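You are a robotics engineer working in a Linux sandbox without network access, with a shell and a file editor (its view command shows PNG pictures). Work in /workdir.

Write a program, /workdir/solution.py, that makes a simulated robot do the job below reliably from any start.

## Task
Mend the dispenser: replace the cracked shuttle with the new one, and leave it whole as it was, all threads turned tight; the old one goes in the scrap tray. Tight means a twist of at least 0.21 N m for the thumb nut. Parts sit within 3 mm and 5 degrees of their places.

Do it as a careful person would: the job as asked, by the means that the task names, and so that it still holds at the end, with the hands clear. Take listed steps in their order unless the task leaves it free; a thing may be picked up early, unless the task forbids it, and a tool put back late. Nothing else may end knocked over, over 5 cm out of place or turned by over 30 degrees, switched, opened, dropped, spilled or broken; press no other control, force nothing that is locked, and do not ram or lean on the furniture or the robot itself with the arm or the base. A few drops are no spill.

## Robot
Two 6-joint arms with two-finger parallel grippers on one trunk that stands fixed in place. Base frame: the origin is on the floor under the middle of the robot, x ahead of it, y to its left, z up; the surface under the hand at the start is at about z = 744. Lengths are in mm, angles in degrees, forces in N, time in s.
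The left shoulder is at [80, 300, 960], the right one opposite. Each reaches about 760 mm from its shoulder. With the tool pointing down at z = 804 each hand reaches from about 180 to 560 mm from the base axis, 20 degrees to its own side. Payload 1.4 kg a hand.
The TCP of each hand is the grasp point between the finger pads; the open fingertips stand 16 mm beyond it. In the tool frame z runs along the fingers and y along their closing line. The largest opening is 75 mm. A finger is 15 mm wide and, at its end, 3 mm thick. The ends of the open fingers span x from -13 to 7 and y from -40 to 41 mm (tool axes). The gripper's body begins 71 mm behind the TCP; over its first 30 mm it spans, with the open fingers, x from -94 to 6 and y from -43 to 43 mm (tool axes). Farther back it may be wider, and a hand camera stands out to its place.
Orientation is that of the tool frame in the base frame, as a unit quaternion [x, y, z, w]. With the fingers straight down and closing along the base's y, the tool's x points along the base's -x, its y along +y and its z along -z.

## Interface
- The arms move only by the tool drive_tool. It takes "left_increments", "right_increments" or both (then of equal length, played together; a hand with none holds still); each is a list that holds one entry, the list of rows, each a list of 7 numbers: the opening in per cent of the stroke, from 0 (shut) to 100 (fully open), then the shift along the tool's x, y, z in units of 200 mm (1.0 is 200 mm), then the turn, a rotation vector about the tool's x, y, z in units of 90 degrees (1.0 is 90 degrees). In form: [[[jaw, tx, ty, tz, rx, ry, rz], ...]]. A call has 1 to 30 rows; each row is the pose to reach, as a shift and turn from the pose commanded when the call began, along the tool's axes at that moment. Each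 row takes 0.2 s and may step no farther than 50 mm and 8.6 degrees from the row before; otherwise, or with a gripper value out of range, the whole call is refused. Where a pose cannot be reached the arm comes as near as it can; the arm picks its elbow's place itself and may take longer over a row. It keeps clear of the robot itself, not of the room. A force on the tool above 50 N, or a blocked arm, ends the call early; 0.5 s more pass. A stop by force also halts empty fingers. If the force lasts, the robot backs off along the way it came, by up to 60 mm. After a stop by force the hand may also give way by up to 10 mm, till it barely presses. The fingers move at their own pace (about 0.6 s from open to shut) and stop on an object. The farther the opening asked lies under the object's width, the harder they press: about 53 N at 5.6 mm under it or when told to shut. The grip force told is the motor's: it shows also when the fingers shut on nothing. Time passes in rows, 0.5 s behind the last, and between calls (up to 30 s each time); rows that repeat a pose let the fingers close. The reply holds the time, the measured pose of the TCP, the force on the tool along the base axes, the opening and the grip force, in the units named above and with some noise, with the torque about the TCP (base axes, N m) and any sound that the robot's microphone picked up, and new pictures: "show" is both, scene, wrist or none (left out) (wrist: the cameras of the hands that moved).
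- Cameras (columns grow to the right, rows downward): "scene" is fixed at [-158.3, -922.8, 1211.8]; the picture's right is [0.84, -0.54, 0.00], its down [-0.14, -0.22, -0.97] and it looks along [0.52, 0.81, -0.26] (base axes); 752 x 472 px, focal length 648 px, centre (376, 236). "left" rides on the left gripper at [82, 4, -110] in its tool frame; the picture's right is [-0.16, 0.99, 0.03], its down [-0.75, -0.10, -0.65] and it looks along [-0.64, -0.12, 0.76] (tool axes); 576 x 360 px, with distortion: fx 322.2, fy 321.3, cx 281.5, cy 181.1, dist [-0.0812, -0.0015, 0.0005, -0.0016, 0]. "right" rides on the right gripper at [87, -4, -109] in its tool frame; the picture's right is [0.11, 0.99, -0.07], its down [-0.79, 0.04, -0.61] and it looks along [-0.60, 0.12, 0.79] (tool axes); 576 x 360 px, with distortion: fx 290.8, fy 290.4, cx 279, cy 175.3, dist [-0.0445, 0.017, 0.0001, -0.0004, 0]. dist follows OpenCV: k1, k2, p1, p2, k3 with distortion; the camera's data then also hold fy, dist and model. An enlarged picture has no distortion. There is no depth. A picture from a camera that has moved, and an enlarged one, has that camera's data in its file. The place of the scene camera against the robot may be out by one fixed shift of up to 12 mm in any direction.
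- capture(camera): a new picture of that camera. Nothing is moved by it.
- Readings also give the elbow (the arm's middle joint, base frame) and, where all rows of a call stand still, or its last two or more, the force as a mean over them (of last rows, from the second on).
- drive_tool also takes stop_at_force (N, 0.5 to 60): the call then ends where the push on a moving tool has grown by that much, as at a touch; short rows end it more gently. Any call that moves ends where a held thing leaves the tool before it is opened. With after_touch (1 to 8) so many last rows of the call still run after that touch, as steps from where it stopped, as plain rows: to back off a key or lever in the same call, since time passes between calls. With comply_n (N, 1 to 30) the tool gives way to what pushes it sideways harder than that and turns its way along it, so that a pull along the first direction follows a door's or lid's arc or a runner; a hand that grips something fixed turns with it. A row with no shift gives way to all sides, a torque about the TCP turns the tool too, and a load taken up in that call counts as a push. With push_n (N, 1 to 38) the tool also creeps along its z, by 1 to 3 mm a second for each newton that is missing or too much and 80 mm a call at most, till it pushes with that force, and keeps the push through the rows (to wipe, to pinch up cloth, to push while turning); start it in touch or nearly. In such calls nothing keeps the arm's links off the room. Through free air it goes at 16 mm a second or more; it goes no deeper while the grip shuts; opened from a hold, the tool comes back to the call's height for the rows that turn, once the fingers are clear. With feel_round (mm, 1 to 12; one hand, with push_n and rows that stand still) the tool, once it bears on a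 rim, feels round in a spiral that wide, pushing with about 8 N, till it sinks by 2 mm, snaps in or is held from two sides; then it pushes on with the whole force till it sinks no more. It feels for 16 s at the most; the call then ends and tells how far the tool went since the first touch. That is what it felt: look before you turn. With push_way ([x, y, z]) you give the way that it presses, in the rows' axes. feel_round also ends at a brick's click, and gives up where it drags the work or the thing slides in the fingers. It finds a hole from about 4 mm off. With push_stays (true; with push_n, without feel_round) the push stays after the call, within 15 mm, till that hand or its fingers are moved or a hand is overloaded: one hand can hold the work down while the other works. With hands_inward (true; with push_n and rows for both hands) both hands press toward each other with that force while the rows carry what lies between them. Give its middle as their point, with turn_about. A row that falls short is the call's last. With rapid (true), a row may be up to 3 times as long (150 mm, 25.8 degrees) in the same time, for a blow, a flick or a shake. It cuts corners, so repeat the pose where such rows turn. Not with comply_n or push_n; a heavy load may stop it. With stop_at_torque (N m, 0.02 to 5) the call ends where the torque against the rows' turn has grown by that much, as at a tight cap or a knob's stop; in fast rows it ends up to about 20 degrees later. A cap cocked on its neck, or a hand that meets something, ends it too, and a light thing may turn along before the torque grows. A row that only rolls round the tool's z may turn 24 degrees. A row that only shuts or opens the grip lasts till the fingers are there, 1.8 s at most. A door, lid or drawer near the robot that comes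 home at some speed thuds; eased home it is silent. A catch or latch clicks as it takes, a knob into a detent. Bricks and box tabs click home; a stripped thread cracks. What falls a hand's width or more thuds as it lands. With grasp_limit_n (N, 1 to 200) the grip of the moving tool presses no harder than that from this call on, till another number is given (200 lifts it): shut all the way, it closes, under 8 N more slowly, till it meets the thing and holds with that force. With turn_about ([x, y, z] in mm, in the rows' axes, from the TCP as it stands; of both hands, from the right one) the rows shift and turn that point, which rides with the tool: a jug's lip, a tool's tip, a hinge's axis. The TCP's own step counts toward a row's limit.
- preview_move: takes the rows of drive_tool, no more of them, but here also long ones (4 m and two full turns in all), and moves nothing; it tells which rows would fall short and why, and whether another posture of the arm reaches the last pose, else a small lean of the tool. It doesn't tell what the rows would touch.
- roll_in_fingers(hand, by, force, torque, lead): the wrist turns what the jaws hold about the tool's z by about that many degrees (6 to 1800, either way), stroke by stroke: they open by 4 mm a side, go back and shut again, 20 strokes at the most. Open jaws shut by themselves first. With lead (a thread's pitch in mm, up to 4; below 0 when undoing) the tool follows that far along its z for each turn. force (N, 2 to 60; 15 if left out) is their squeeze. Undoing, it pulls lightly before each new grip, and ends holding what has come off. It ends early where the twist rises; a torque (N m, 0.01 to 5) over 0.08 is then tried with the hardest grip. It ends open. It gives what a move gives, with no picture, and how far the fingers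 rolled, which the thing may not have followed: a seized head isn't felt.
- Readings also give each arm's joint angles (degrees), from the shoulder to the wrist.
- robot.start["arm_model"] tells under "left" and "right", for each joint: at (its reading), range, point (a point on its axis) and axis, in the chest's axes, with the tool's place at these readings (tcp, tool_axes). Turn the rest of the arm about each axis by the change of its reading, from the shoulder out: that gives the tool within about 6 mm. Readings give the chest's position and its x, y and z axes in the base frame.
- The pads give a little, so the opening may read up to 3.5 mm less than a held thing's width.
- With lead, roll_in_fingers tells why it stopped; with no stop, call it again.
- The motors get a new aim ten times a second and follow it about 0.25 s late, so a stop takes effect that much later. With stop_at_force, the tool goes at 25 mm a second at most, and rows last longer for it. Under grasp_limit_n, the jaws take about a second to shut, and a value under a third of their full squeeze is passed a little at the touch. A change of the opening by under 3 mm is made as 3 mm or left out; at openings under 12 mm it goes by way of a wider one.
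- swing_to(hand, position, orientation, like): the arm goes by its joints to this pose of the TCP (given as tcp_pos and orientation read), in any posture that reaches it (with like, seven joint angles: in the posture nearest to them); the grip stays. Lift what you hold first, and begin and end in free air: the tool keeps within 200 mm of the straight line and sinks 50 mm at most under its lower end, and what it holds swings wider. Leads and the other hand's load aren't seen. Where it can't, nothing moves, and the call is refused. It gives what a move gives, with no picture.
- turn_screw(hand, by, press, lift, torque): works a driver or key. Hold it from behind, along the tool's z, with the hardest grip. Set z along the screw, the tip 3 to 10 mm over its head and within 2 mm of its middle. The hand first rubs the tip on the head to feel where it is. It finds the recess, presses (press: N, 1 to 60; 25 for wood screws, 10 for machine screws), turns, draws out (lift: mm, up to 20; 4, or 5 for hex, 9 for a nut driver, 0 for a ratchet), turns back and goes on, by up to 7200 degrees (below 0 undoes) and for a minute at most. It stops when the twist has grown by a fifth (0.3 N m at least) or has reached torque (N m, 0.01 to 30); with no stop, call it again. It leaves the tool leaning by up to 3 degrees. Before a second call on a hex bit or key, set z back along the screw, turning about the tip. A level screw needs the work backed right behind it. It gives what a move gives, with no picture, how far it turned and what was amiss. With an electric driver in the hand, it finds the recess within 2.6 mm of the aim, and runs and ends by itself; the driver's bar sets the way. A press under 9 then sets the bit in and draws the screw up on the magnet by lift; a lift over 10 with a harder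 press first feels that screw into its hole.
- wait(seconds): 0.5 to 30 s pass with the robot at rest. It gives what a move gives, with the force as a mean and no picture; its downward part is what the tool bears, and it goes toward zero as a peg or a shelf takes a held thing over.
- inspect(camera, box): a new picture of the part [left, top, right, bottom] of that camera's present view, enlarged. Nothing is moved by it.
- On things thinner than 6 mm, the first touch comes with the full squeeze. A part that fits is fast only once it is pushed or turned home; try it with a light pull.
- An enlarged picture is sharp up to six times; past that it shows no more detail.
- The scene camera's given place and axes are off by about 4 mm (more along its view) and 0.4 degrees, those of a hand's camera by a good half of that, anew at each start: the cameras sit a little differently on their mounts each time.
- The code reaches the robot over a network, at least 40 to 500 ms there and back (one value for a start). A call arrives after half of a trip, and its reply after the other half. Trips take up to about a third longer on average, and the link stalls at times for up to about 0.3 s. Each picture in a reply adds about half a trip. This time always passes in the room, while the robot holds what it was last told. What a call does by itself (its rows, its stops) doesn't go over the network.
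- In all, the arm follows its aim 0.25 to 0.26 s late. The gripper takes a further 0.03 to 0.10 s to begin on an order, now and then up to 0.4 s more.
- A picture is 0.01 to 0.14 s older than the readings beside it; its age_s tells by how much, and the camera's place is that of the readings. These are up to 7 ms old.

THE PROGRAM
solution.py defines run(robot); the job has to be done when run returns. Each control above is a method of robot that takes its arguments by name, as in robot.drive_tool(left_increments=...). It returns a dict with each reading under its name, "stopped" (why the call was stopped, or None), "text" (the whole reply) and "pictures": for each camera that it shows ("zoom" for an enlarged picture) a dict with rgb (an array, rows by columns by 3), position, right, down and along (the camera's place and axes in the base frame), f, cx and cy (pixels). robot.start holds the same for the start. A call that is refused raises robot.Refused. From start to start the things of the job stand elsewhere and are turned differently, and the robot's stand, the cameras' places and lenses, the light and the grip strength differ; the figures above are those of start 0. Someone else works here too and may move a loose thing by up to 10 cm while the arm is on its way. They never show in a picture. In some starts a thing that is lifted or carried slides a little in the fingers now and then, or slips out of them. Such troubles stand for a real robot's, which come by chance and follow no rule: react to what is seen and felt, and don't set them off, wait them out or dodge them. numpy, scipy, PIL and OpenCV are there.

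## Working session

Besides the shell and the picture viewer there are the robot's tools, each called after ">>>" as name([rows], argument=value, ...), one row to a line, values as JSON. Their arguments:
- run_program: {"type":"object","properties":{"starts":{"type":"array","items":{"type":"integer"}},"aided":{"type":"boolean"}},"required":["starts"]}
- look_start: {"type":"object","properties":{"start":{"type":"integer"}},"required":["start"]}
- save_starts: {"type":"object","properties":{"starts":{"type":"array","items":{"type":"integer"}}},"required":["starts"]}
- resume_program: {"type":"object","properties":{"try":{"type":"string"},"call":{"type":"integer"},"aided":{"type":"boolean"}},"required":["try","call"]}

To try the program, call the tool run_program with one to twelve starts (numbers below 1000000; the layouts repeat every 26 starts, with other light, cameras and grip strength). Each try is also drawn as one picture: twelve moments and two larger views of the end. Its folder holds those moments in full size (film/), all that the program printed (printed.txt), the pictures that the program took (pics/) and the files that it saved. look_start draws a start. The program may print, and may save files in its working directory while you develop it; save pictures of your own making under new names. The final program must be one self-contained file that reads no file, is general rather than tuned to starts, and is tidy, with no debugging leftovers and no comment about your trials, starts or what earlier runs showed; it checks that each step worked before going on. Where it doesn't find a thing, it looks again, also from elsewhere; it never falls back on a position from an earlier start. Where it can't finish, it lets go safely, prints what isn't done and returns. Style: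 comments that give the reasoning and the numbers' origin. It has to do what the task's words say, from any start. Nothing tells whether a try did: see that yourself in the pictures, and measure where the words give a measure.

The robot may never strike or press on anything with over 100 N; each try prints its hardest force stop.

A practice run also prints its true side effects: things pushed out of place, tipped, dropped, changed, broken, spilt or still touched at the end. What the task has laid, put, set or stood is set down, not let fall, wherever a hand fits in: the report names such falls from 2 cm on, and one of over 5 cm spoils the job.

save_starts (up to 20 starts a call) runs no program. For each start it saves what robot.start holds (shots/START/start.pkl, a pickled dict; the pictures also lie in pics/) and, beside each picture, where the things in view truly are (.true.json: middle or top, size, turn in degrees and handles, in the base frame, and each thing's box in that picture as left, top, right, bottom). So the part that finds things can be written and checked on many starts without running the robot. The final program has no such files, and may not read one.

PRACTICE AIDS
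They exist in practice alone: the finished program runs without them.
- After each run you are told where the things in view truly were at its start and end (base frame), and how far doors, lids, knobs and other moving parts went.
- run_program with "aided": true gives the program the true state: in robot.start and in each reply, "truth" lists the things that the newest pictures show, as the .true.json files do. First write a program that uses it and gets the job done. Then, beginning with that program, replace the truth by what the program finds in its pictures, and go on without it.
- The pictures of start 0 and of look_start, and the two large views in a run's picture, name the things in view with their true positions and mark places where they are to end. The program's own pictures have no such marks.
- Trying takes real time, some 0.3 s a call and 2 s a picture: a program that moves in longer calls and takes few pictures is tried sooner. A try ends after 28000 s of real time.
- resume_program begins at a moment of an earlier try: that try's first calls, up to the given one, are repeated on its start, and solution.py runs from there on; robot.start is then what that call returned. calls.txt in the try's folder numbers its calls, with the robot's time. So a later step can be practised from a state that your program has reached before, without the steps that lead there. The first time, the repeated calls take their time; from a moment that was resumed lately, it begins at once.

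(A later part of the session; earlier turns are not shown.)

>>> run_program(starts=[312,313,314,315,316,317,318,319,320,321,322,323])

```text
start 312: the program ran to its end; ended at 974 s after 421 calls; force stops 0; side effects: none; picture: runs/043_start312/film.png
truly, at the start (base frame, mm): dispenser base middle [520.0, 206.0, 829.0], turned -48.0 degrees; shuttle middle [540.0, 14.0, 760.0], turned 43.0 degrees; guide plate middle [524.0, 210.0, 818.0], turned -48.0 degrees; pink hopper cone middle [524.0, 210.0, 828.0], turned -48.0 degrees; hopper tube middle [524.0, 210.0, 858.0], turned -48.0 degrees; top plate middle [524.0, 210.0, 905.0], turned -48.0 degrees; thumb nut middle [489.0, 248.0, 910.0], turned -48.0 degrees; thumb nut middle [559.0, 172.0, 910.0], turned -48.0 degrees; cracked shuttle middle [526.0, 212.0, 812.0], turned -48.0 degrees; scrap tray top [512.0, -153.0, 749.0], turned -87.0 degrees; scrap tray middle [512.0, -153.0, 760.0], turned -87.0 degrees; folded pink t-shirt middle [516.0, -571.0, 774.0], turned -86.0 degrees; folded pink t-shirt middle [520.0, -578.0, 754.0], turned -89.0 degrees; spinner leaflet middle [796.0, 465.0, 873.0], turned 92.0 degrees
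truly, at the end (base frame, mm): dispenser base middle [513.0, 202.0, 829.0], turned -43.0 degrees; shuttle middle [519.0, 210.0, 812.0], turned -43.0 degrees; guide plate middle [516.0, 207.0, 818.0], turned -43.0 degrees; pink hopper cone middle [516.0, 207.0, 828.0], turned -42.0 degrees; hopper tube middle [516.0, 207.0, 858.0], turned -44.0 degrees; top plate middle [516.0, 207.0, 905.0], turned -44.0 degrees; thumb nut middle [479.0, 242.0, 910.0], turned -43.0 degrees; thumb nut middle [555.0, 171.0, 910.0], turned 8.0 degrees; cracked shuttle middle [507.0, -141.0, 764.0], turned -87.0 degrees; scrap tray top [512.0, -153.0, 749.0], turned -87.0 degrees; folded pink t-shirt middle [516.0, -571.0, 774.0], turned -86.0 degrees; folded pink t-shirt middle [520.0, -578.0, 754.0], turned -89.0 degrees
Done: the new shuttle is in, both nuts are tight, and the cracked shuttle lies in the scrap tray.

start 313: the program ran to its end; ended at 1104 s after 435 calls; force stops 0; side effects: none; picture: runs/043_start313/film.png
truly, at the start (base frame, mm): dispenser base middle [506.0, 147.0, 816.0], turned -97.0 degrees; shuttle middle [642.0, 201.0, 752.0], turned 18.0 degrees; guide plate middle [511.0, 146.0, 805.0], turned -97.0 degrees; pink hopper cone middle [511.0, 146.0, 814.0], turned -97.0 degrees; hopper tube middle [511.0, 146.0, 842.0], turned -97.0 degrees; top plate middle [511.0, 146.0, 885.0], turned -97.0 degrees; thumb nut middle [517.0, 194.0, 890.0], turned -97.0 degrees; thumb nut middle [506.0, 99.0, 890.0], turned -97.0 degrees; cracked shuttle middle [514.0, 146.0, 800.0], turned -97.0 degrees; scrap tray top [542.0, -167.0, 742.0], turned -73.0 degrees; scrap tray middle [542.0, -167.0, 753.0], turned -73.0 degrees; folded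 pink t-shirt middle [499.0, -558.0, 768.0], turned -89.0 degrees; folded pink t-shirt middle [503.0, -565.0, 748.0], turned -91.0 degrees
truly, at the end (base frame, mm): dispenser base middle [505.0, 148.0, 816.0], turned -96.0 degrees; shuttle middle [514.0, 146.0, 800.0], turned -97.0 degrees; guide plate middle [511.0, 147.0, 805.0], turned -96.0 degrees; pink hopper cone middle [511.0, 147.0, 814.0], turned -97.0 degrees; hopper tube middle [511.0, 147.0, 842.0], turned -96.0 degrees; top plate middle [511.0, 147.0, 885.0], turned -97.0 degrees; thumb nut middle [516.0, 194.0, 890.0], turned 41.0 degrees; thumb nut middle [505.0, 100.0, 890.0], turned -112.0 degrees; cracked shuttle middle [538.0, -152.0, 756.0], turned -72.0 degrees; scrap tray top [542.0, -167.0, 742.0], turned -73.0 degrees; folded pink t-shirt middle [499.0, -558.0, 768.0], turned -89.0 degrees; folded pink t-shirt middle [503.0, -565.0, 748.0], turned -91.0 degrees
Done: the new shuttle is in, both nuts are tight, and the cracked shuttle lies in the scrap tray.

start 314: the program ran to its end; ended at 1108 s after 481 calls; force stops 0; side effects: none; picture: runs/043_start314/film.png
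truly, at the start (base frame, mm): dispenser base middle [535.0, 145.0, 823.0], turned -127.0 degrees; shuttle middle [527.0, -105.0, 761.0], turned -94.0 degrees; guide plate middle [539.0, 142.0, 812.0], turned -127.0 degrees; pink hopper cone middle [539.0, 142.0, 821.0], turned -127.0 degrees; hopper tube middle [539.0, 142.0, 848.0], turned -127.0 degrees; top plate middle [539.0, 142.0, 890.0], turned -127.0 degrees; thumb nut middle [567.0, 179.0, 895.0], turned -127.0 degrees; thumb nut middle [511.0, 106.0, 895.0], turned -127.0 degrees; cracked shuttle middle [541.0, 141.0, 807.0], turned -127.0 degrees; scrap tray top [512.0, -236.0, 751.0], turned -87.0 degrees; scrap tray middle [512.0, -236.0, 762.0], turned -87.0 degrees; spinner leaflet middle [779.0, 358.0, 870.0], turned 91.0 degrees; dispenser leaflet middle [776.0, -73.0, 870.0], turned -81.0 degrees; kit leaflet middle [773.0, -516.0, 870.0], turned 110.0 degrees
truly, at the end (base frame, mm): dispenser base middle [533.0, 145.0, 823.0], turned -128.0 degrees; shuttle middle [540.0, 140.0, 807.0], turned -128.0 degrees; guide plate middle [537.0, 141.0, 812.0], turned -129.0 degrees; pink hopper cone middle [538.0, 141.0, 821.0], turned -129.0 degrees; hopper tube middle [537.0, 141.0, 848.0], turned -129.0 degrees; top plate middle [538.0, 142.0, 890.0], turned -129.0 degrees; thumb nut middle [566.0, 178.0, 895.0], turned -161.0 degrees; thumb nut middle [508.0, 105.0, 895.0], turned -74.0 degrees; cracked shuttle middle [513.0, -237.0, 765.0], turned 92.0 degrees; scrap tray top [512.0, -236.0, 751.0], turned -87.0 degrees; scrap tray middle [512.0, -236.0, 762.0], turned -87.0 degrees; folded pink t-shirt middle [473.0, -671.0, 777.0], turned -88.0 degrees
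Done: the new shuttle is in, both nuts are tight, and the cracked shuttle lies in the scrap tray.

start 315: the program ran to its end; ended at 938 s after 391 calls; force stops 0; side effects: none; picture: runs/043_start315/film.png
truly, at the start (base frame, mm): dispenser base middle [532.0, 180.0, 813.0], turned -73.0 degrees; shuttle middle [535.0, -27.0, 746.0], turned -84.0 degrees; guide plate middle [537.0, 182.0, 801.0], turned -73.0 degrees; pink hopper cone middle [537.0, 182.0, 811.0], turned -73.0 degrees; hopper tube middle [537.0, 182.0, 840.0], turned -73.0 degrees; top plate middle [537.0, 182.0, 885.0], turned -73.0 degrees; thumb nut middle [522.0, 230.0, 891.0], turned -73.0 degrees; thumb nut middle [552.0, 134.0, 891.0], turned -73.0 degrees; cracked shuttle middle [540.0, 183.0, 796.0], turned -73.0 degrees; scrap tray top [537.0, -222.0, 735.0], turned -76.0 degrees; scrap tray middle [537.0, -222.0, 746.0], turned -76.0 degrees; folded pink t-shirt middle [544.0, -633.0, 761.0], turned -84.0 degrees; folded pink t-shirt middle [548.0, -640.0, 741.0], turned -87.0 degrees
truly, at the end (base frame, mm): dispenser base middle [524.0, 180.0, 813.0], turned -72.0 degrees; shuttle middle [533.0, 183.0, 796.0], turned -71.0 degrees; guide plate middle [530.0, 182.0, 801.0], turned -72.0 degrees; pink hopper cone middle [530.0, 182.0, 811.0], turned -72.0 degrees; hopper tube middle [530.0, 182.0, 840.0], turned -72.0 degrees; top plate middle [529.0, 182.0, 885.0], turned -72.0 degrees; thumb nut middle [514.0, 229.0, 891.0], turned -6.0 degrees; thumb nut middle [545.0, 134.0, 891.0], turned 1.0 degrees; cracked shuttle middle [530.0, -221.0, 750.0], turned -78.0 degrees; scrap tray top [537.0, -222.0, 735.0], turned -76.0 degrees; scrap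 tray middle [537.0, -222.0, 746.0], turned -76.0 degrees
Done: the new shuttle is in, both nuts are tight, and the cracked shuttle lies in the scrap tray.

start 316: the program ran to its end; ended at 845 s after 354 calls; force stops 0; side effects: none; picture: runs/043_start316/film.png
truly, at the start (base frame, mm): dispenser base middle [466.0, 187.0, 820.0], turned -77.0 degrees; shuttle middle [391.0, -6.0, 751.0], turned 35.0 degrees; guide plate middle [471.0, 188.0, 809.0], turned -77.0 degrees; pink hopper cone middle [471.0, 188.0, 818.0], turned -77.0 degrees; hopper tube middle [471.0, 188.0, 849.0], turned -77.0 degrees; top plate middle [471.0, 188.0, 896.0], turned -77.0 degrees; thumb nut middle [459.0, 239.0, 901.0], turned -77.0 degrees; thumb nut middle [483.0, 138.0, 901.0], turned -77.0 degrees; cracked shuttle middle [474.0, 189.0, 803.0], turned -77.0 degrees; scrap tray top [478.0, -242.0, 739.0], turned -105.0 degrees; scrap tray middle [478.0, -242.0, 749.0], turned -105.0 degrees; folded pink t-shirt middle [393.0, -677.0, 765.0], turned -94.0 degrees; folded pink t-shirt middle [397.0, -685.0, 745.0], turned -96.0 degrees; dispenser leaflet middle [764.0, -125.0, 874.0], turned -95.0 degrees; spinner leaflet middle [805.0, 314.0, 874.0], turned 85.0 degrees
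truly, at the end (base frame, mm): dispenser base middle [458.0, 187.0, 820.0], turned -80.0 degrees; shuttle middle [467.0, 189.0, 803.0], turned -80.0 degrees; guide plate middle [464.0, 188.0, 809.0], turned -80.0 degrees; pink hopper cone middle [464.0, 187.0, 818.0], turned -80.0 degrees; hopper tube middle [464.0, 187.0, 849.0], turned -80.0 degrees; top plate middle [464.0, 188.0, 896.0], turned -79.0 degrees; thumb nut middle [455.0, 239.0, 902.0], turned -135.0 degrees; thumb nut middle [522.0, 51.0, 743.0], turned 131.0 degrees; cracked shuttle middle [480.0, -257.0, 755.0], turned -105.0 degrees; scrap tray top [478.0, -242.0, 739.0], turned -105.0 degrees; scrap tray middle [478.0, -242.0, 749.0], turned -105.0 degrees; folded pink t-shirt middle [393.0, -677.0, 765.0], turned -94.0 degrees; folded pink t-shirt middle [397.0, -685.0, 745.0], turned -96.0 degrees
Trouble in putting back the second nut: the left hand does not get to its aim.
Trouble in putting back the second nut: the left hand does not get to its aim.
Trouble in putting back the second nut: the left hand does not get to its aim.
Trouble in putting back the second nut: the left hand does not get to its aim.
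Trouble in putting back the second nut: the left hand does not get to its aim.
Trouble in putting back the second nut: the left hand does not get to its aim.
Trouble in putting back the second nut: the left hand does not get to its aim.
Trouble in putting back the second nut: the left hand does not get to its aim.
Trouble in putting back the second nut: the left hand does not get to its aim.
Trouble in putting back the second nut: the left hand does not get to its aim.
Not done: putting back the second nut; turning the dispenser back; tightening the nuts.

start 317: the program ran to its end; ended at 922 s after 416 calls; force stops 0; side effects: none; picture: runs/043_start317/film.png
truly, at the start (base frame, mm): dispenser base middle [486.0, 252.0, 826.0], turned -143.0 degrees; shuttle middle [437.0, -6.0, 764.0], turned 146.0 degrees; guide plate middle [489.0, 248.0, 815.0], turned -143.0 degrees; pink hopper cone middle [489.0, 248.0, 824.0], turned -143.0 degrees; hopper tube middle [489.0, 248.0, 852.0], turned -143.0 degrees; top plate middle [489.0, 248.0, 894.0], turned -143.0 degrees; thumb nut middle [526.0, 276.0, 899.0], turned -143.0 degrees; thumb nut middle [451.0, 220.0, 899.0], turned -143.0 degrees; cracked shuttle middle [490.0, 245.0, 810.0], turned -143.0 degrees; scrap tray top [540.0, -163.0, 754.0], turned -73.0 degrees; scrap tray middle [540.0, -163.0, 765.0], turned -73.0 degrees; folded pink t-shirt middle [534.0, -556.0, 780.0], turned -83.0 degrees; folded pink t-shirt middle [539.0, -563.0, 760.0], turned -85.0 degrees; spinner leaflet middle [744.0, 496.0, 883.0], turned 96.0 degrees
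truly, at the end (base frame, mm): dispenser base middle [481.0, 248.0, 826.0], turned -143.0 degrees; shuttle middle [486.0, 241.0, 810.0], turned -143.0 degrees; guide plate middle [484.0, 244.0, 815.0], turned -143.0 degrees; pink hopper cone middle [484.0, 244.0, 824.0], turned -142.0 degrees; hopper tube middle [484.0, 244.0, 852.0], turned -144.0 degrees; top plate middle [484.0, 244.0, 893.0], turned -143.0 degrees; thumb nut middle [521.0, 272.0, 899.0], turned -25.0 degrees; thumb nut middle [447.0, 216.0, 899.0], turned -11.0 degrees; cracked shuttle middle [537.0, -153.0, 768.0], turned -73.0 degrees; scrap tray top [540.0, -163.0, 754.0], turned -73.0 degrees; folded pink t-shirt middle [534.0, -556.0, 780.0], turned -83.0 degrees; folded pink t-shirt middle [539.0, -563.0, 760.0], turned -85.0 degrees; scrap tray middle [540.0, -163.0, 765.0], turned -73.0 degrees
Done: the new shuttle is in, both nuts are tight, and the cracked shuttle lies in the scrap tray.

start 318: the program ran to its end; ended at 1137 s after 469 calls; force stops 0; side effects: none; picture: runs/043_start318/film.png
truly, at the start (base frame, mm): dispenser base middle [536.0, 95.0, 812.0], turned -64.0 degrees; shuttle middle [355.0, 50.0, 748.0], turned -162.0 degrees; guide plate middle [541.0, 97.0, 801.0], turned -64.0 degrees; pink hopper cone middle [541.0, 97.0, 810.0], turned -64.0 degrees; hopper tube middle [541.0, 97.0, 839.0], turned -64.0 degrees; top plate middle [541.0, 97.0, 882.0], turned -64.0 degrees; thumb nut middle [519.0, 140.0, 887.0], turned -64.0 degrees; thumb nut middle [562.0, 54.0, 887.0], turned -64.0 degrees; cracked shuttle middle [543.0, 98.0, 796.0], turned -64.0 degrees; scrap tray top [476.0, -212.0, 737.0], turned -99.0 degrees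; scrap tray middle [476.0, -212.0, 748.0], turned -99.0 degrees
truly, at the end (base frame, mm): dispenser base middle [531.0, 94.0, 812.0], turned -65.0 degrees; shuttle middle [539.0, 97.0, 796.0], turned -65.0 degrees; guide plate middle [535.0, 96.0, 801.0], turned -65.0 degrees; pink hopper cone middle [535.0, 96.0, 810.0], turned -64.0 degrees; hopper tube middle [536.0, 96.0, 839.0], turned -64.0 degrees; top plate middle [535.0, 96.0, 882.0], turned -65.0 degrees; thumb nut middle [515.0, 140.0, 887.0], turned -23.0 degrees; thumb nut middle [556.0, 53.0, 887.0], turned -27.0 degrees; cracked shuttle middle [484.0, -203.0, 751.0], turned -99.0 degrees; scrap tray top [476.0, -212.0, 737.0], turned -99.0 degrees; scrap tray middle [476.0, -212.0, 748.0], turned -99.0 degrees; folded pink t-shirt middle [487.0, -633.0, 763.0], turned -84.0 degrees; folded pink t-shirt middle [491.0, -640.0, 743.0], turned -87.0 degrees
Done: the new shuttle is in, both nuts are tight, and the cracked shuttle lies in the scrap tray.

start 319: the program ran to its end; ended at 1042 s after 404 calls; force stops 0; side effects: none; picture: runs/043_start319/film.png
truly, at the start (base frame, mm): dispenser base middle [532.0, 144.0, 824.0], turned -91.0 degrees; shuttle middle [482.0, -33.0, 754.0], turned -140.0 degrees; guide plate middle [537.0, 144.0, 812.0], turned -91.0 degrees; pink hopper cone middle [537.0, 144.0, 822.0], turned -91.0 degrees; hopper tube middle [537.0, 144.0, 853.0], turned -91.0 degrees; top plate middle [537.0, 144.0, 901.0], turned -91.0 degrees; thumb nut middle [539.0, 196.0, 907.0], turned -91.0 degrees; thumb nut middle [536.0, 91.0, 907.0], turned -91.0 degrees; cracked shuttle middle [541.0, 144.0, 806.0], turned -91.0 degrees;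 scrap tray top [514.0, -184.0, 741.0], turned -102.0 degrees; scrap tray middle [514.0, -184.0, 752.0], turned -102.0 degrees; folded pink t-shirt middle [482.0, -597.0, 768.0], turned -89.0 degrees; folded pink t-shirt middle [486.0, -605.0, 748.0], turned -92.0 degrees; kit leaflet middle [766.0, -482.0, 876.0], turned 103.0 degrees
truly, at the end (base frame, mm): dispenser base middle [519.0, 145.0, 824.0], turned -93.0 degrees; shuttle middle [529.0, 144.0, 806.0], turned -93.0 degrees; guide plate middle [525.0, 144.0, 812.0], turned -92.0 degrees; pink hopper cone middle [526.0, 144.0, 822.0], turned -93.0 degrees; hopper tube middle [526.0, 144.0, 853.0], turned -92.0 degrees; top plate middle [526.0, 144.0, 901.0], turned -93.0 degrees; thumb nut middle [528.0, 197.0, 907.0], turned -50.0 degrees; thumb nut middle [523.0, 92.0, 907.0], turned -7.0 degrees; cracked shuttle middle [521.0, -175.0, 757.0], turned -102.0 degrees; scrap tray top [514.0, -184.0, 741.0], turned -102.0 degrees; folded pink t-shirt middle [482.0, -597.0, 768.0], turned -89.0 degrees; folded pink t-shirt middle [486.0, -605.0, 748.0], turned -92.0 degrees; scrap tray middle [514.0, -184.0, 752.0], turned -102.0 degrees
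Trouble in fitting the new shuttle: the new shuttle lies otherwise than it seemed.
Done: the new shuttle is in, both nuts are tight, and the cracked shuttle lies in the scrap tray.

start 320: the program ran to its end; ended at 955 s after 431 calls; force stops 0; side effects: none; picture: runs/043_start320/film.png
truly, at the start (base frame, mm): dispenser base middle [453.0, 181.0, 827.0], turned -63.0 degrees; shuttle middle [396.0, 0.0, 757.0], turned -149.0 degrees; guide plate middle [458.0, 184.0, 815.0], turned -63.0 degrees; pink hopper cone middle [458.0, 184.0, 825.0], turned -63.0 degrees; hopper tube middle [458.0, 184.0, 856.0], turned -63.0 degrees; top plate middle [458.0, 184.0, 903.0], turned -63.0 degrees; thumb nut middle [434.0, 231.0, 909.0], turned -63.0 degrees; thumb nut middle [482.0, 138.0, 909.0], turned -63.0 degrees; cracked shuttle middle [461.0, 186.0, 809.0], turned -63.0 degrees; scrap tray top [406.0, -152.0, 745.0], turned -108.0 degrees; scrap tray middle [406.0, -152.0, 756.0], turned -108.0 degrees; folded pink t-shirt middle [319.0, -586.0, 771.0], turned -94.0 degrees; kit leaflet middle [616.0, -521.0, 877.0], turned 70.0 degrees; folded pink t-shirt middle [322.0, -593.0, 751.0], turned -97.0 degrees; spinner leaflet middle [736.0, 403.0, 877.0], turned 85.0 degrees; dispenser leaflet middle [692.0, -35.0, 877.0], turned -95.0 degrees
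truly, at the end (base frame, mm): dispenser base middle [452.0, 181.0, 827.0], turned -62.0 degrees; shuttle middle [460.0, 187.0, 809.0], turned -62.0 degrees; guide plate middle [457.0, 184.0, 815.0], turned -62.0 degrees; pink hopper cone middle [457.0, 184.0, 825.0], turned -62.0 degrees; hopper tube middle [457.0, 184.0, 856.0], turned -62.0 degrees; top plate middle [457.0, 185.0, 903.0], turned -62.0 degrees; thumb nut middle [433.0, 230.0, 909.0], turned -44.0 degrees; thumb nut middle [481.0, 138.0, 909.0], turned 37.0 degrees; cracked shuttle middle [411.0, -141.0, 761.0], turned -108.0 degrees; scrap tray top [406.0, -152.0, 745.0], turned -108.0 degrees; folded pink t-shirt middle [319.0, -586.0, 771.0], turned -94.0 degrees; folded pink t-shirt middle [322.0, -593.0, 751.0], turned -97.0 degrees; scrap tray middle [406.0, -152.0, 756.0], turned -108.0 degrees
Done: the new shuttle is in, both nuts are tight, and the cracked shuttle lies in the scrap tray.

start 321: the program ran to its end; ended at 894 s after 414 calls; force stops 0; side effects: none; picture: runs/043_start321/film.png
truly, at the start (base frame, mm): dispenser base middle [461.0, 255.0, 830.0], turned -4.0 degrees; shuttle middle [582.0, 75.0, 764.0], turned -7.0 degrees; guide plate middle [462.0, 260.0, 819.0], turned -4.0 degrees; pink hopper cone middle [462.0, 260.0, 828.0], turned -4.0 degrees; hopper tube middle [462.0, 260.0, 857.0], turned -4.0 degrees; top plate middle [462.0, 260.0, 901.0], turned -4.0 degrees; thumb nut middle [413.0, 264.0, 906.0], turned -4.0 degrees; thumb nut middle [510.0, 256.0, 906.0], turned -4.0 degrees; cracked shuttle middle [462.0, 263.0, 813.0], turned -4.0 degrees; scrap tray top [425.0, 19.0, 753.0], turned -104.0 degrees; folded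 pink t-shirt middle [469.0, -579.0, 779.0], turned -88.0 degrees; folded pink t-shirt middle [473.0, -587.0, 759.0], turned -90.0 degrees; scrap tray middle [425.0, 19.0, 763.0], turned -104.0 degrees
truly, at the end (base frame, mm): dispenser base middle [453.0, 258.0, 830.0], turned -8.0 degrees; shuttle middle [455.0, 266.0, 813.0], turned -8.0 degrees; guide plate middle [454.0, 264.0, 819.0], turned -9.0 degrees; pink hopper cone middle [453.0, 264.0, 828.0], turned -9.0 degrees; hopper tube middle [454.0, 263.0, 857.0], turned -10.0 degrees; top plate middle [454.0, 263.0, 901.0], turned -9.0 degrees; thumb nut middle [405.0, 270.0, 906.0], turned 69.0 degrees; thumb nut middle [502.0, 256.0, 906.0], turned 61.0 degrees; cracked shuttle middle [433.0, 31.0, 768.0], turned -103.0 degrees; scrap tray top [427.0, 19.0, 753.0], turned -104.0 degrees; folded pink t-shirt middle [469.0, -579.0, 779.0], turned -88.0 degrees; folded pink t-shirt middle [473.0, -587.0, 759.0], turned -90.0 degrees
Done: the new shuttle is in, both nuts are tight, and the cracked shuttle lies in the scrap tray.

start 322: the program ran to its end; ended at 1261 s after 482 calls; force stops 0; side effects: none; picture: runs/043_start322/film.png
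truly, at the start (base frame, mm): dispenser base middle [503.0, 87.0, 830.0], turned -113.0 degrees; shuttle middle [544.0, -119.0, 763.0], turned 125.0 degrees; guide plate middle [508.0, 85.0, 819.0], turned -113.0 degrees; pink hopper cone middle [508.0, 85.0, 828.0], turned -113.0 degrees; hopper tube middle [508.0, 85.0, 858.0], turned -113.0 degrees; top plate middle [508.0, 85.0, 903.0], turned -113.0 degrees; thumb nut middle [528.0, 131.0, 908.0], turned -113.0 degrees; thumb nut middle [489.0, 39.0, 908.0], turned -113.0 degrees; cracked shuttle middle [511.0, 84.0, 813.0], turned -113.0 degrees; scrap tray top [569.0, -261.0, 752.0], turned -97.0 degrees; scrap tray middle [569.0, -261.0, 764.0], turned -97.0 degrees; spinner leaflet middle [808.0, 357.0, 887.0], turned 93.0 degrees
truly, at the end (base frame, mm): dispenser base middle [497.0, 87.0, 830.0], turned -113.0 degrees; shuttle middle [505.0, 83.0, 813.0], turned -113.0 degrees; guide plate middle [503.0, 84.0, 819.0], turned -113.0 degrees; pink hopper cone middle [503.0, 85.0, 828.0], turned -114.0 degrees; hopper tube middle [502.0, 85.0, 858.0], turned -114.0 degrees; top plate middle [502.0, 85.0, 903.0], turned -113.0 degrees; thumb nut middle [522.0, 131.0, 908.0], turned -95.0 degrees; thumb nut middle [482.0, 39.0, 908.0], turned -33.0 degrees; cracked shuttle middle [562.0, -262.0, 767.0], turned -97.0 degrees; scrap tray top [569.0, -261.0, 752.0], turned -97.0 degrees; scrap tray middle [569.0, -261.0, 764.0], turned -97.0 degrees
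Done: the new shuttle is in, both nuts are tight, and the cracked shuttle lies in the scrap tray.

start 323: the program ran to its end; ended at 1290 s after 515 calls; force stops 0; side effects: none; picture: runs/043_start323/film.png
truly, at the start (base frame, mm): dispenser base middle [513.0, 182.0, 830.0], turned -110.0 degrees; shuttle middle [567.0, 0.0, 760.0], turned 33.0 degrees; guide plate middle [518.0, 180.0, 818.0], turned -110.0 degrees; pink hopper cone middle [518.0, 180.0, 828.0], turned -110.0 degrees; hopper tube middle [518.0, 180.0, 859.0], turned -110.0 degrees; top plate middle [518.0, 180.0, 906.0], turned -110.0 degrees; thumb nut middle [536.0, 230.0, 912.0], turned -110.0 degrees; thumb nut middle [501.0, 131.0, 912.0], turned -110.0 degrees; cracked shuttle middle [521.0, 179.0, 812.0], turned -110.0 degrees; scrap tray top [491.0, -174.0, 748.0], turned -93.0 degrees; scrap tray middle [491.0, -174.0, 759.0], turned -93.0 degrees; folded pink t-shirt middle [411.0, -600.0, 774.0], turned -94.0 degrees; folded pink t-shirt middle [414.0, -608.0, 754.0], turned -97.0 degrees; kit leaflet middle [778.0, -495.0, 867.0], turned 84.0 degrees; dispenser leaflet middle [764.0, -45.0, 867.0], turned -89.0 degrees
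truly, at the end (base frame, mm): dispenser base middle [512.0, 182.0, 830.0], turned -110.0 degrees; shuttle middle [521.0, 179.0, 812.0], turned -110.0 degrees; guide plate middle [518.0, 180.0, 818.0], turned -110.0 degrees; pink hopper cone middle [518.0, 180.0, 828.0], turned -110.0 degrees; hopper tube middle [518.0, 180.0, 859.0], turned -110.0 degrees; top plate middle [518.0, 180.0, 906.0], turned -110.0 degrees; thumb nut middle [535.0, 230.0, 912.0], turned -102.0 degrees; thumb nut middle [500.0, 131.0, 912.0], turned -59.0 degrees; cracked shuttle middle [490.0, -163.0, 764.0], turned -94.0 degrees; scrap tray top [491.0, -174.0, 748.0], turned -93.0 degrees; folded pink t-shirt middle [411.0, -600.0, 774.0], turned -94.0 degrees; folded pink t-shirt middle [414.0, -608.0, 754.0], turned -97.0 degrees; scrap tray middle [491.0, -174.0, 759.0], turned -93.0 degrees
Done: the new shuttle is in, both nuts are tight, and the cracked shuttle lies in the scrap tray.
```

View /workdir/runs/043_start316/film.png

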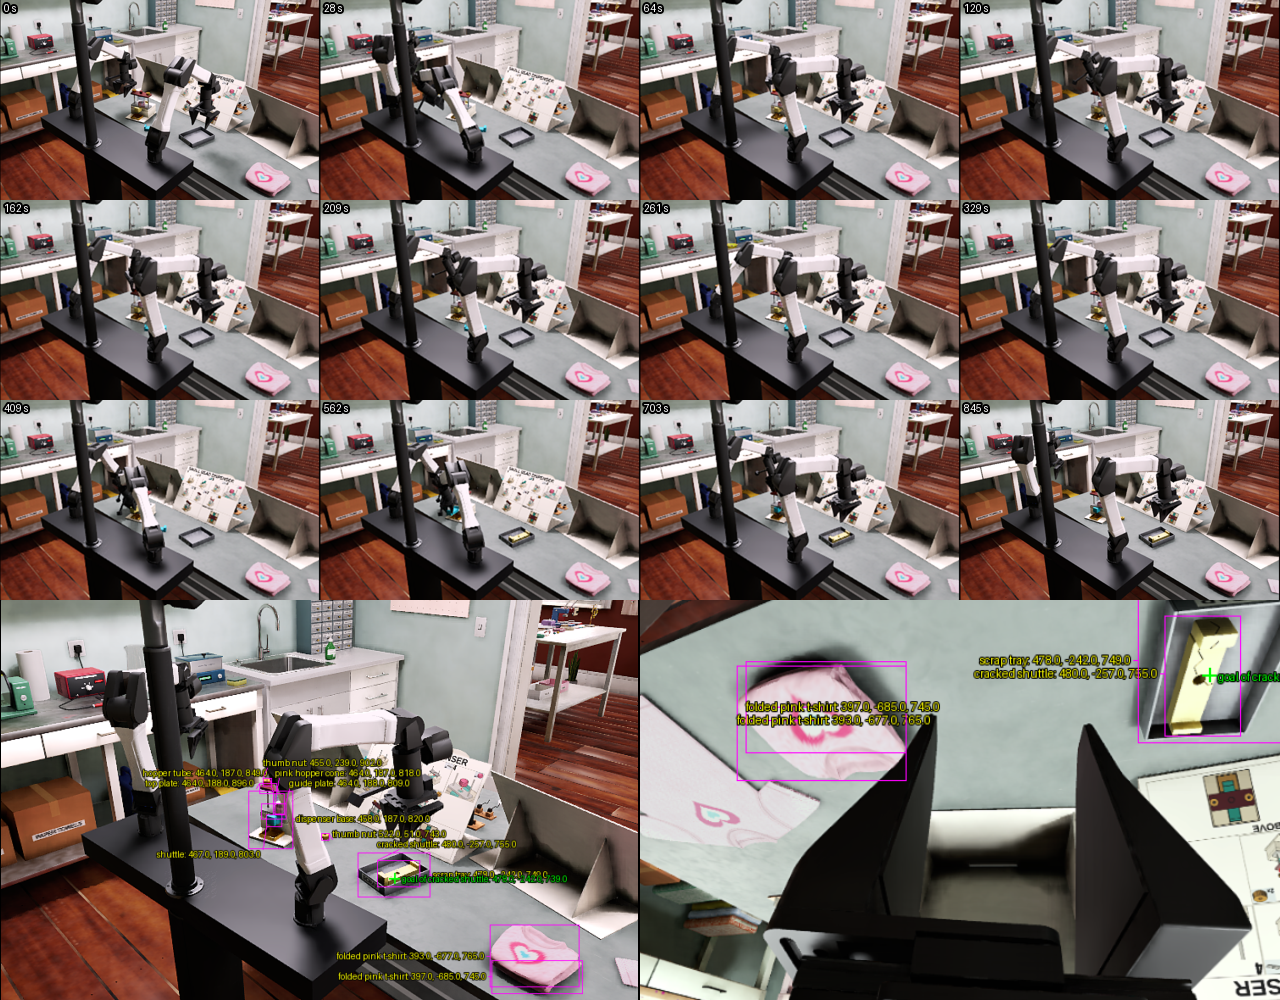

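```bash
cd /workdir; ls runs/043_start316 runs/043_start316/film; tail -70 runs/043_start316/calls.txt | cut -c1-260; grep -n "does not get to its aim" lib/*.py
```

```text
runs/043_start316:
calls.txt
film
film.png
pics
printed.txt
solution.py

runs/043_start316/film:
00_0s.png
01_28s.png
02_64s.png
03_120s.png
04_162s.png
05_209s.png
06_261s.png
07_329s.png
08_409s.png
09_562s.png
10_703s.png
11_845s.png
285 708.5 s capture
286 713.6 s drive_tool
287 718.4 s drive_tool
288 723.1 s drive_tool
289 727.9 s drive_tool
290 732.7 s drive_tool
291 734.1 s drive_tool
292 735.4 s drive_tool
293 737.7 s drive_tool
294 738.0 s capture
295 739.4 s drive_tool
296 741.5 s drive_tool
297 741.8 s capture
298 744.1 s drive_tool
299 745.3 s drive_tool
300 747.4 s drive_tool
301 749.4 s drive_tool
302 751.8 s drive_tool
303 752.0 s capture
304 752.5 s inspect
305 755.4 s drive_tool
306 757.3 s drive_tool
307 759.5 s drive_tool
308 761.9 s drive_tool
309 763.0 s drive_tool
310 763.4 s capture
311 766.2 s drive_tool
312 767.4 s drive_tool
313 768.7 s drive_tool
314 769.1 s capture
315 772.1 s drive_tool
316 773.3 s drive_tool
317 774.7 s drive_tool
318 775.0 s capture
319 778.0 s drive_tool
320 779.2 s drive_tool
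321 780.6 s drive_tool
322 780.9 s capture
323 783.9 s drive_tool
324 785.1 s drive_tool
325 786.6 s drive_tool
326 786.9 s capture
327 790.0 s drive_tool
328 791.1 s drive_tool
329 792.5 s drive_tool
330 792.9 s capture
331 795.9 s drive_tool
332 797.1 s drive_tool
333 798.5 s drive_tool
334 798.8 s capture
335 801.8 s drive_tool
336 803.0 s drive_tool
337 804.4 s drive_tool
338 804.7 s capture
339 807.7 s drive_tool
340 808.9 s drive_tool
341 810.3 s drive_tool
342 810.6 s capture
343 813.6 s drive_tool
344 814.8 s drive_tool
345 816.2 s drive_tool
346 823.8 s drive_tool
347 825.9 s drive_tool
348 828.3 s drive_tool
349 830.7 s drive_tool
350 833.1 s drive_tool
351 835.5 s drive_tool
352 836.9 s drive_tool
353 838.2 s drive_tool
354 844.6 s drive_tool
lib/d_arm.py:173:            raise Trouble(f"the {self.side} hand does not get to its aim")
```

```bash
cd /workdir; cat lib/d_arm.py
```

```text
# ---------------------------------------------------------------------------
# An arm with its hand and camera
# ---------------------------------------------------------------------------

STROKE = 75.
# A finger's outline as its own camera sees it (tool axes, y counted from the pad): up the outer
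# edge, over the tip and down the pad's far edge.
FINGER = np.array([[6, 19.85, -42], [5.95, 7.45, -12.4], [5.85, 2.6, 15], [5, 0.15, 15.15],
                   [-5, 0, 14.8], [-17.15, 0, 1.3], [-34.6, 1.2, -17.9], [-53, 2.2, -39.9]])
# The same finger as convex blocks, each between two cross-sections (z, far x, thickness).
FINGER_SECTIONS = [(15.5, -5, 2.7), (-12.4, -30, 7.5), (-40, -54, 20), (-54, -97, 25), (-72, -97, 27)]
# A finger as balls (x, y from the pad, z, radius); likewise the gripper's body, its motor and the camera's stalk.
FINGER_BALLS = np.array([(x, r, z, r) for z, r, xs in [
    (14, 1.5, (4.5, -3.5)), (8, 2, (4, -9)), (1, 2.5, (3.5, -5, -14.5)), (-12, 3.7, (2, -12, -26)),
    (-26, 6.5, (-1, -18, -35)), (-42, 10, (-4, -25, -46)), (-60, 12, (-6, -30, -52, -72))] for x in xs]
    + [(-91, 18, -58, 7)])
BODY_BALLS = np.array([(x, y, -86, 16) for x in (-9, -44, -79) for y in (-40, -13, 13, 40)]
                      + [(-44, 0, -125, 30), (-44, 0, -160, 32)] + [(x, 0, -128, 12) for x in (10, 35, 60)], float)
CAMERA_BALL = np.array([0., 0., -12., 18.])  # in the camera's own axes
# The corner of the fingertip that is lowest when the hand is tilted.
TIP = np.array([6., 0., 15.5])
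PADS = np.array([0., 0., 8.])  # where they bear on what the fingertips hold
# Degrees that a joint yields for each N mm, from its lag against the torque reading (80 and 10 N m/rad).
SOFTNESS = np.degrees(1 / np.array([80e3, 80e3, 80e3, 10e3, 10e3, 10e3]))
# Friction holds a joint up to half a degree off its command. A tremor of twice that frees it.
TREMOR = np.array([0.9, 1., -1.4, 1., 1., 1.])
UP = np.array([0., 0., 1.])


def hand_at(point, heading, tilt):
    """The tool pose that has the fingertip's lowest corner at a point."""
    R = hand_axes(heading, tilt)
    return pose(R, np.asarray(point, float) - R @ TIP)


class Arm:
    """Moves a hand to true poses: the readings are corrected by joint offsets and by the last look."""

    def __init__(self, link, side):
        self.link, self.side = link, side
        self.linkage = Linkage(link.start, side)
        self.offsets = np.zeros(6)    # true joint angles less read ones
        self.residue = np.zeros(6)    # what the last look showed beyond that
        self.trim = np.zeros(6)       # what is added to the joints' command against sag
        self.commanded = self.reading()
        self.opening = STROKE
        self.way_out = None           # the shift that brings the hand out from among things
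        self.given_mount = inv(self.reading()) @ View(link.start["pictures"][side]).camera
        self.mount = self.given_mount

    def reading(self):
        state = self.link.state
        return pose(Rotation.from_quat(state[self.side + "_orientation"]).as_matrix(), state[self.side + "_tcp_pos"])

    def width(self):
        return self.link.state[self.side + "_gripper_width"]

    def angles(self):
        return self.linkage.angles(self.reading())

    def pose_at(self, q):
        return nudged(self.linkage.tool(q + self.offsets), self.residue)

    def angles_for(self, T):
        return self.linkage.angles(nudged(T, -self.residue)) - self.offsets

    def where(self):
        """The true pose of the tool."""
        return self.pose_at(self.angles())

    def correct(self, true_pose):
        self.residue = offset(self.linkage.tool(self.angles() + self.offsets), true_pose)

    def slack(self, T):
        return self.linkage.slack(self.angles_for(T))

    def hand_blocks(self):
        """Convex blocks, in tool axes, that cover the fingers and the gripper's body."""
        half = self.width() / 2
        blocks = [np.array([[x, side * (half + y), z] for z, far, thick in pair for x in (6, far) for y in (0, thick)])
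                  for side in (-1, 1) for pair in zip(FINGER_SECTIONS, FINGER_SECTIONS[1:])]
        wide = max(half + 27, 45)
        return blocks + [np.array(list(itertools.product((8, -94), (-wide, wide), (-68, -100))))]

    def balls(self, q, opening):
        """Middles and radii of balls that cover the arm in a posture, the fingers' first."""
        shoulder, elbow, wrist, hub, tool = self.linkage.frames(q + self.offsets)
        finger = FINGER_BALLS + [0, opening / 2, 0, 0]
        camera = np.r_[apply(self.mount, CAMERA_BALL[:3]), CAMERA_BALL[3]]
        hand = np.vstack([finger, finger * [1, -1, 1, 1], BODY_BALLS, camera])
        steps = np.linspace(0.2, 1, 6)[:, None]
        links = np.vstack([a[:3, 3] + steps * (b - a)[:3, 3] for a, b in ((shoulder, elbow), (elbow, wrist))]
                          + [apply(hub, [[0, 0, 0], [-62, 0, 0]])])[2:]
        return np.vstack([apply(tool, hand[:, :3]), links]) + self.residue[:3], np.r_[hand[:, 3], [34] * len(links)]

    def play(self, postures, openings=None, **options):
        """Run through postures, one a row. Returns whether a stop that was asked for ended them."""
        openings = [self.opening] * len(postures) if openings is None else openings
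        for first in range(0, len(postures), 30):
            poses = [self.linkage.tool(np.clip(q, *(self.linkage.limits + [1, -1]).T)) for q in postures[first:][:30]]
            steps = [inv(self.commanded) @ T for T in poses]
            rows = [np.r_[100 * opening / STROKE, step[:3, 3] / 200, rotvec(step) / 90].tolist()
                    for step, opening in zip(steps, openings[first:])]
            reply = self.link.call("drive_tool", **{self.side + "_increments": [rows]}, **(options or {"rapid": True}))
            self.commanded, self.opening = poses[-1], openings[first + len(rows) - 1]
            if reply["stopped"] or "short by" in reply["text"]:
                self.relax()
                if options:
                    return True
                raise Trouble(f"the {self.side} arm stopped: {reply['stopped'] or 'it fell short'}")
        return False

    def relax(self):
        """Command the pose that is read. The arm stops pressing, and its command is known exactly again."""
        self.commanded = self.reading()
        with contextlib.suppress(Trouble):
            self.link.call("swing_to", hand=self.side, position=self.commanded[:3, 3].tolist(),
                           orientation=Rotation.from_matrix(self.commanded[:3, :3]).as_quat().tolist(),
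                           like=list(self.link.state[self.side + "_joint angles"]))

    def levers(self, T, point):
        """How far a point that rides with the tool at T moves for a radian of each joint."""
        q, local = self.angles_for(T), apply(inv(T), point)
        return np.array([apply(self.pose_at(q + 0.01 * e), local) - point for e in np.eye(6)]) / math.radians(0.01)

    def pressing(self, T, force=None, point=None):
        """The command under which the soft joints come to rest at T while the tool presses with a force.

        Merely commanding a pose beyond would press sideways too, since the wrist yields much more one way.
        """
        q = self.angles_for(T)
        if self.linkage.slack(q) < -3:
            raise Trouble(f"the {self.side} arm can't reach {T[:3, 3].round()}")
        if force is None:
            return q + self.trim
        return q + self.trim + SOFTNESS * (self.levers(T, T[:3, 3] if point is None else point) @ force)

    def line(self, q, step):
        """Postures along the tool's straight line from the present command, one for each row."""
        way = offset(self.commanded, self.linkage.tool(q))
        count = max(1, math.ceil(max(norm(way[:3]) / step, norm(way[3:]) / 10)))
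        return [self.linkage.angles(nudged(self.commanded, way * k / count)) for k in range(1, count + 1)]

    def move(self, goal, step=15., force=None, point=None):
        """Move in a straight line. Returns the shift that is still missing."""
        self.play(self.line(self.pressing(goal, force, point), step))
        return (goal - self.where())[:3, 3]

    def glide(self, goal, step=8., force=None, point=None, tremor=0.9):
        """Like move(), with a tremor that fades at the end."""
        postures = self.line(self.pressing(goal, force, point), step)
        fading = np.arange(tremor, 0.35 * min(tremor, 1), -0.15 * min(tremor, 1))[1:]
        sizes = np.r_[[tremor] * len(postures), fading, 0]
        postures += postures[-1:] * (len(fading) + 1)
        self.play([q + TREMOR * size * (-1) ** (len(sizes) - k) for k, (q, size) in enumerate(zip(postures, sizes))])
        log('  glide miss', offset(self.where(), goal))  #DBG
        return (goal - self.where())[:3, 3]

    def settle(self, goal, tolerance=1.5, most=math.inf):
        """Glide to a pose in free air, and trim the command until the readings show it reached.

        A miss of over `most` mm is not taken for sag, but for the hand's being caught.
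        """
        for tremor in (0.9, 0.9, 1.15, 1.3):
            miss = norm(self.glide(goal, 10., tremor=tremor))
            if miss < tolerance:
                return
            if miss > most:
                self.play([self.angles()] * 2)
                break
            self.trim = np.clip(self.trim + 0.65 * (self.angles_for(goal) - self.angles()), -1.5, 1.5)
        if miss > tolerance + 4.5:
            raise Trouble(f"the {self.side} hand does not get to its aim")

    def descend(self, goal, way_out):
        """Come in among things, along the way that will lead out again."""
        lined_up = shift(*0.7 * way_out) @ goal
        if norm(self.move(lined_up)) > 4.5:
            self.settle(lined_up, 2.5)
        self.way_out = way_out
        self.settle(goal, 2.5)

    def grip(self, opening):
        self.opening = opening
        self.play([self.linkage.angles(self.commanded)])

    def release(self, opening):
        """Stop pressing first, or the hand would jump as the fingers open."""
        with contextlib.suppress(Trouble):
            self.play([self.angles()] * 2, [self.opening, opening])
        if self.width() < opening - 5:
            self.grip(opening)

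    def leave(self):
        if self.way_out is not None:
            way, self.way_out = self.way_out, None
            self.move(shift(*way) @ self.where())

    def holds(self, width):
        """Whether the fingers are shut on something this wide. The pads give by up to 3.5 mm."""
        return self.opening == 0 and width - 6 < self.width() < width + 2.5

    def twist(self, point):
        """Torque on the tool about the upright through a point (N m, anticlockwise from above)."""
        force, torque = (self.link.state[self.side + key] for key in ("_ft_force", "_ft_torque"))
        return torque[2] + np.cross(self.where()[:3, 3] - point, force)[2] / 1000

    def picture(self, around=None, span=None):
        """A picture of the hand's camera; enlarged to a height of `span` mm around a point if given."""
        camera = self.where() @ self.mount
        if around is None:
            view = View(self.link.call("capture", camera=self.side)["pictures"][self.side])
        else:
            whole = View(self.link.start["pictures"][self.side])
            whole.camera = camera
            size = np.array([whole.width, whole.height])
            part = np.clip(span * whole.focal[1] / norm(around - camera[:3, 3]) / whole.height, 1 / 6, 0.95)
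            corner = np.clip(whole.project(around) - size * part / 2, 0, size * (1 - part))
            box = [int(v) for v in np.r_[corner, corner + size * part]]
            view = View(self.link.call("inspect", camera=self.side, box=box)["pictures"]["zoom"])
        view.camera = camera
        for block in self.hand_blocks():
            view.paint(view.clear, apply(self.where(), block), 0)
        view.clear = cv2.erode(view.clear, np.ones((5, 5)))
        return view

    def learn_mount(self, shots):
        """Find where the camera truly sits on the hand, from the outline of the black fingers.

        shots: [(view, opening)]. The camera's given place is good to about 2 mm, its axes to 0.2 degrees.
        """
        counts = (18, 12, 3, 4, 8, 10, 10)
        edge = np.repeat(np.arange(7), counts)
        spans = np.diff(FINGER, axis=0)[edge]
        points = FINGER[edge] + np.concatenate([(np.arange(n) + 0.5) / n for n in counts])[:, None] * spans
        spans /= np.linalg.norm(spans, axis=1)[:, None]
        mirror, error, share = np.array([1, -1, 1]), np.zeros(3), 0.
        for reach in (16, 12, 9, 6, 4, 3, 2, 2):
            rates, misses = [], []
            for view, opening in shots:
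                placed, view.camera = view.camera, shift(*error) @ self.given_mount
                both = points + [0, opening / 2, 0]
                both = np.vstack([both, both * mirror])
                pixels, normals = view.across(both, np.vstack([spans, -spans * mirror]))
                steps, colours = view.profiles(pixels, normals, reach)
                grey = (colours.mean(2) / 16) ** 2
                # The finger's edge is the steepest rise out of the dark, going outward.
                rise = grey[:, 2:] - grey[:, :-2]
                place, height = peaks(steps[1:-1], rise * (cv2.erode(grey, np.ones((1, 9)))[:, 1:-1] < 85), 1)
                found = (height[:, 0] > 6) & (pixels > 3).all(1) & (pixels < [view.width - 4, view.height - 4]).all(1)
                rates.append(np.stack([((view.project(both - 0.1 * e) - pixels) * normals).sum(1)
                                       for e in np.eye(3)], 1)[found] * 10)
                misses.append(place[found, 0])
                view.camera = placed
            J, miss = np.vstack(rates), np.concatenate(misses)
            weight = 3 / reach ** 2 / (1 + (miss / (0.3 * reach)) ** 2) ** 2
            error += np.linalg.solve(J.T @ (J * weight[:, None]) + np.eye(3) / 4, J.T @ (weight * miss) - error / 4)
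            share = (np.abs(miss) < 0.7).sum() / (2 * len(points) * len(shots))
        log('mount', self.side, error, share)  #DBG
        self.mount = shift(*error) @ self.given_mount
        return share > 0.5


class Link:
    """The robot's controls, with the newest readings kept at hand."""

    def __init__(self, robot):
        self.robot, self.start, self.state = robot, robot.start, robot.start

    def call(self, control, **arguments):
        try:
            reply = getattr(self.robot, control)(**arguments)
        except self.robot.Refused as refusal:
            raise Trouble(f"{control} was refused: {refusal}") from refusal
        record(control, arguments, reply)  #DBG
        if "left_tcp_pos" in reply:
            self.state = reply
        return reply
```

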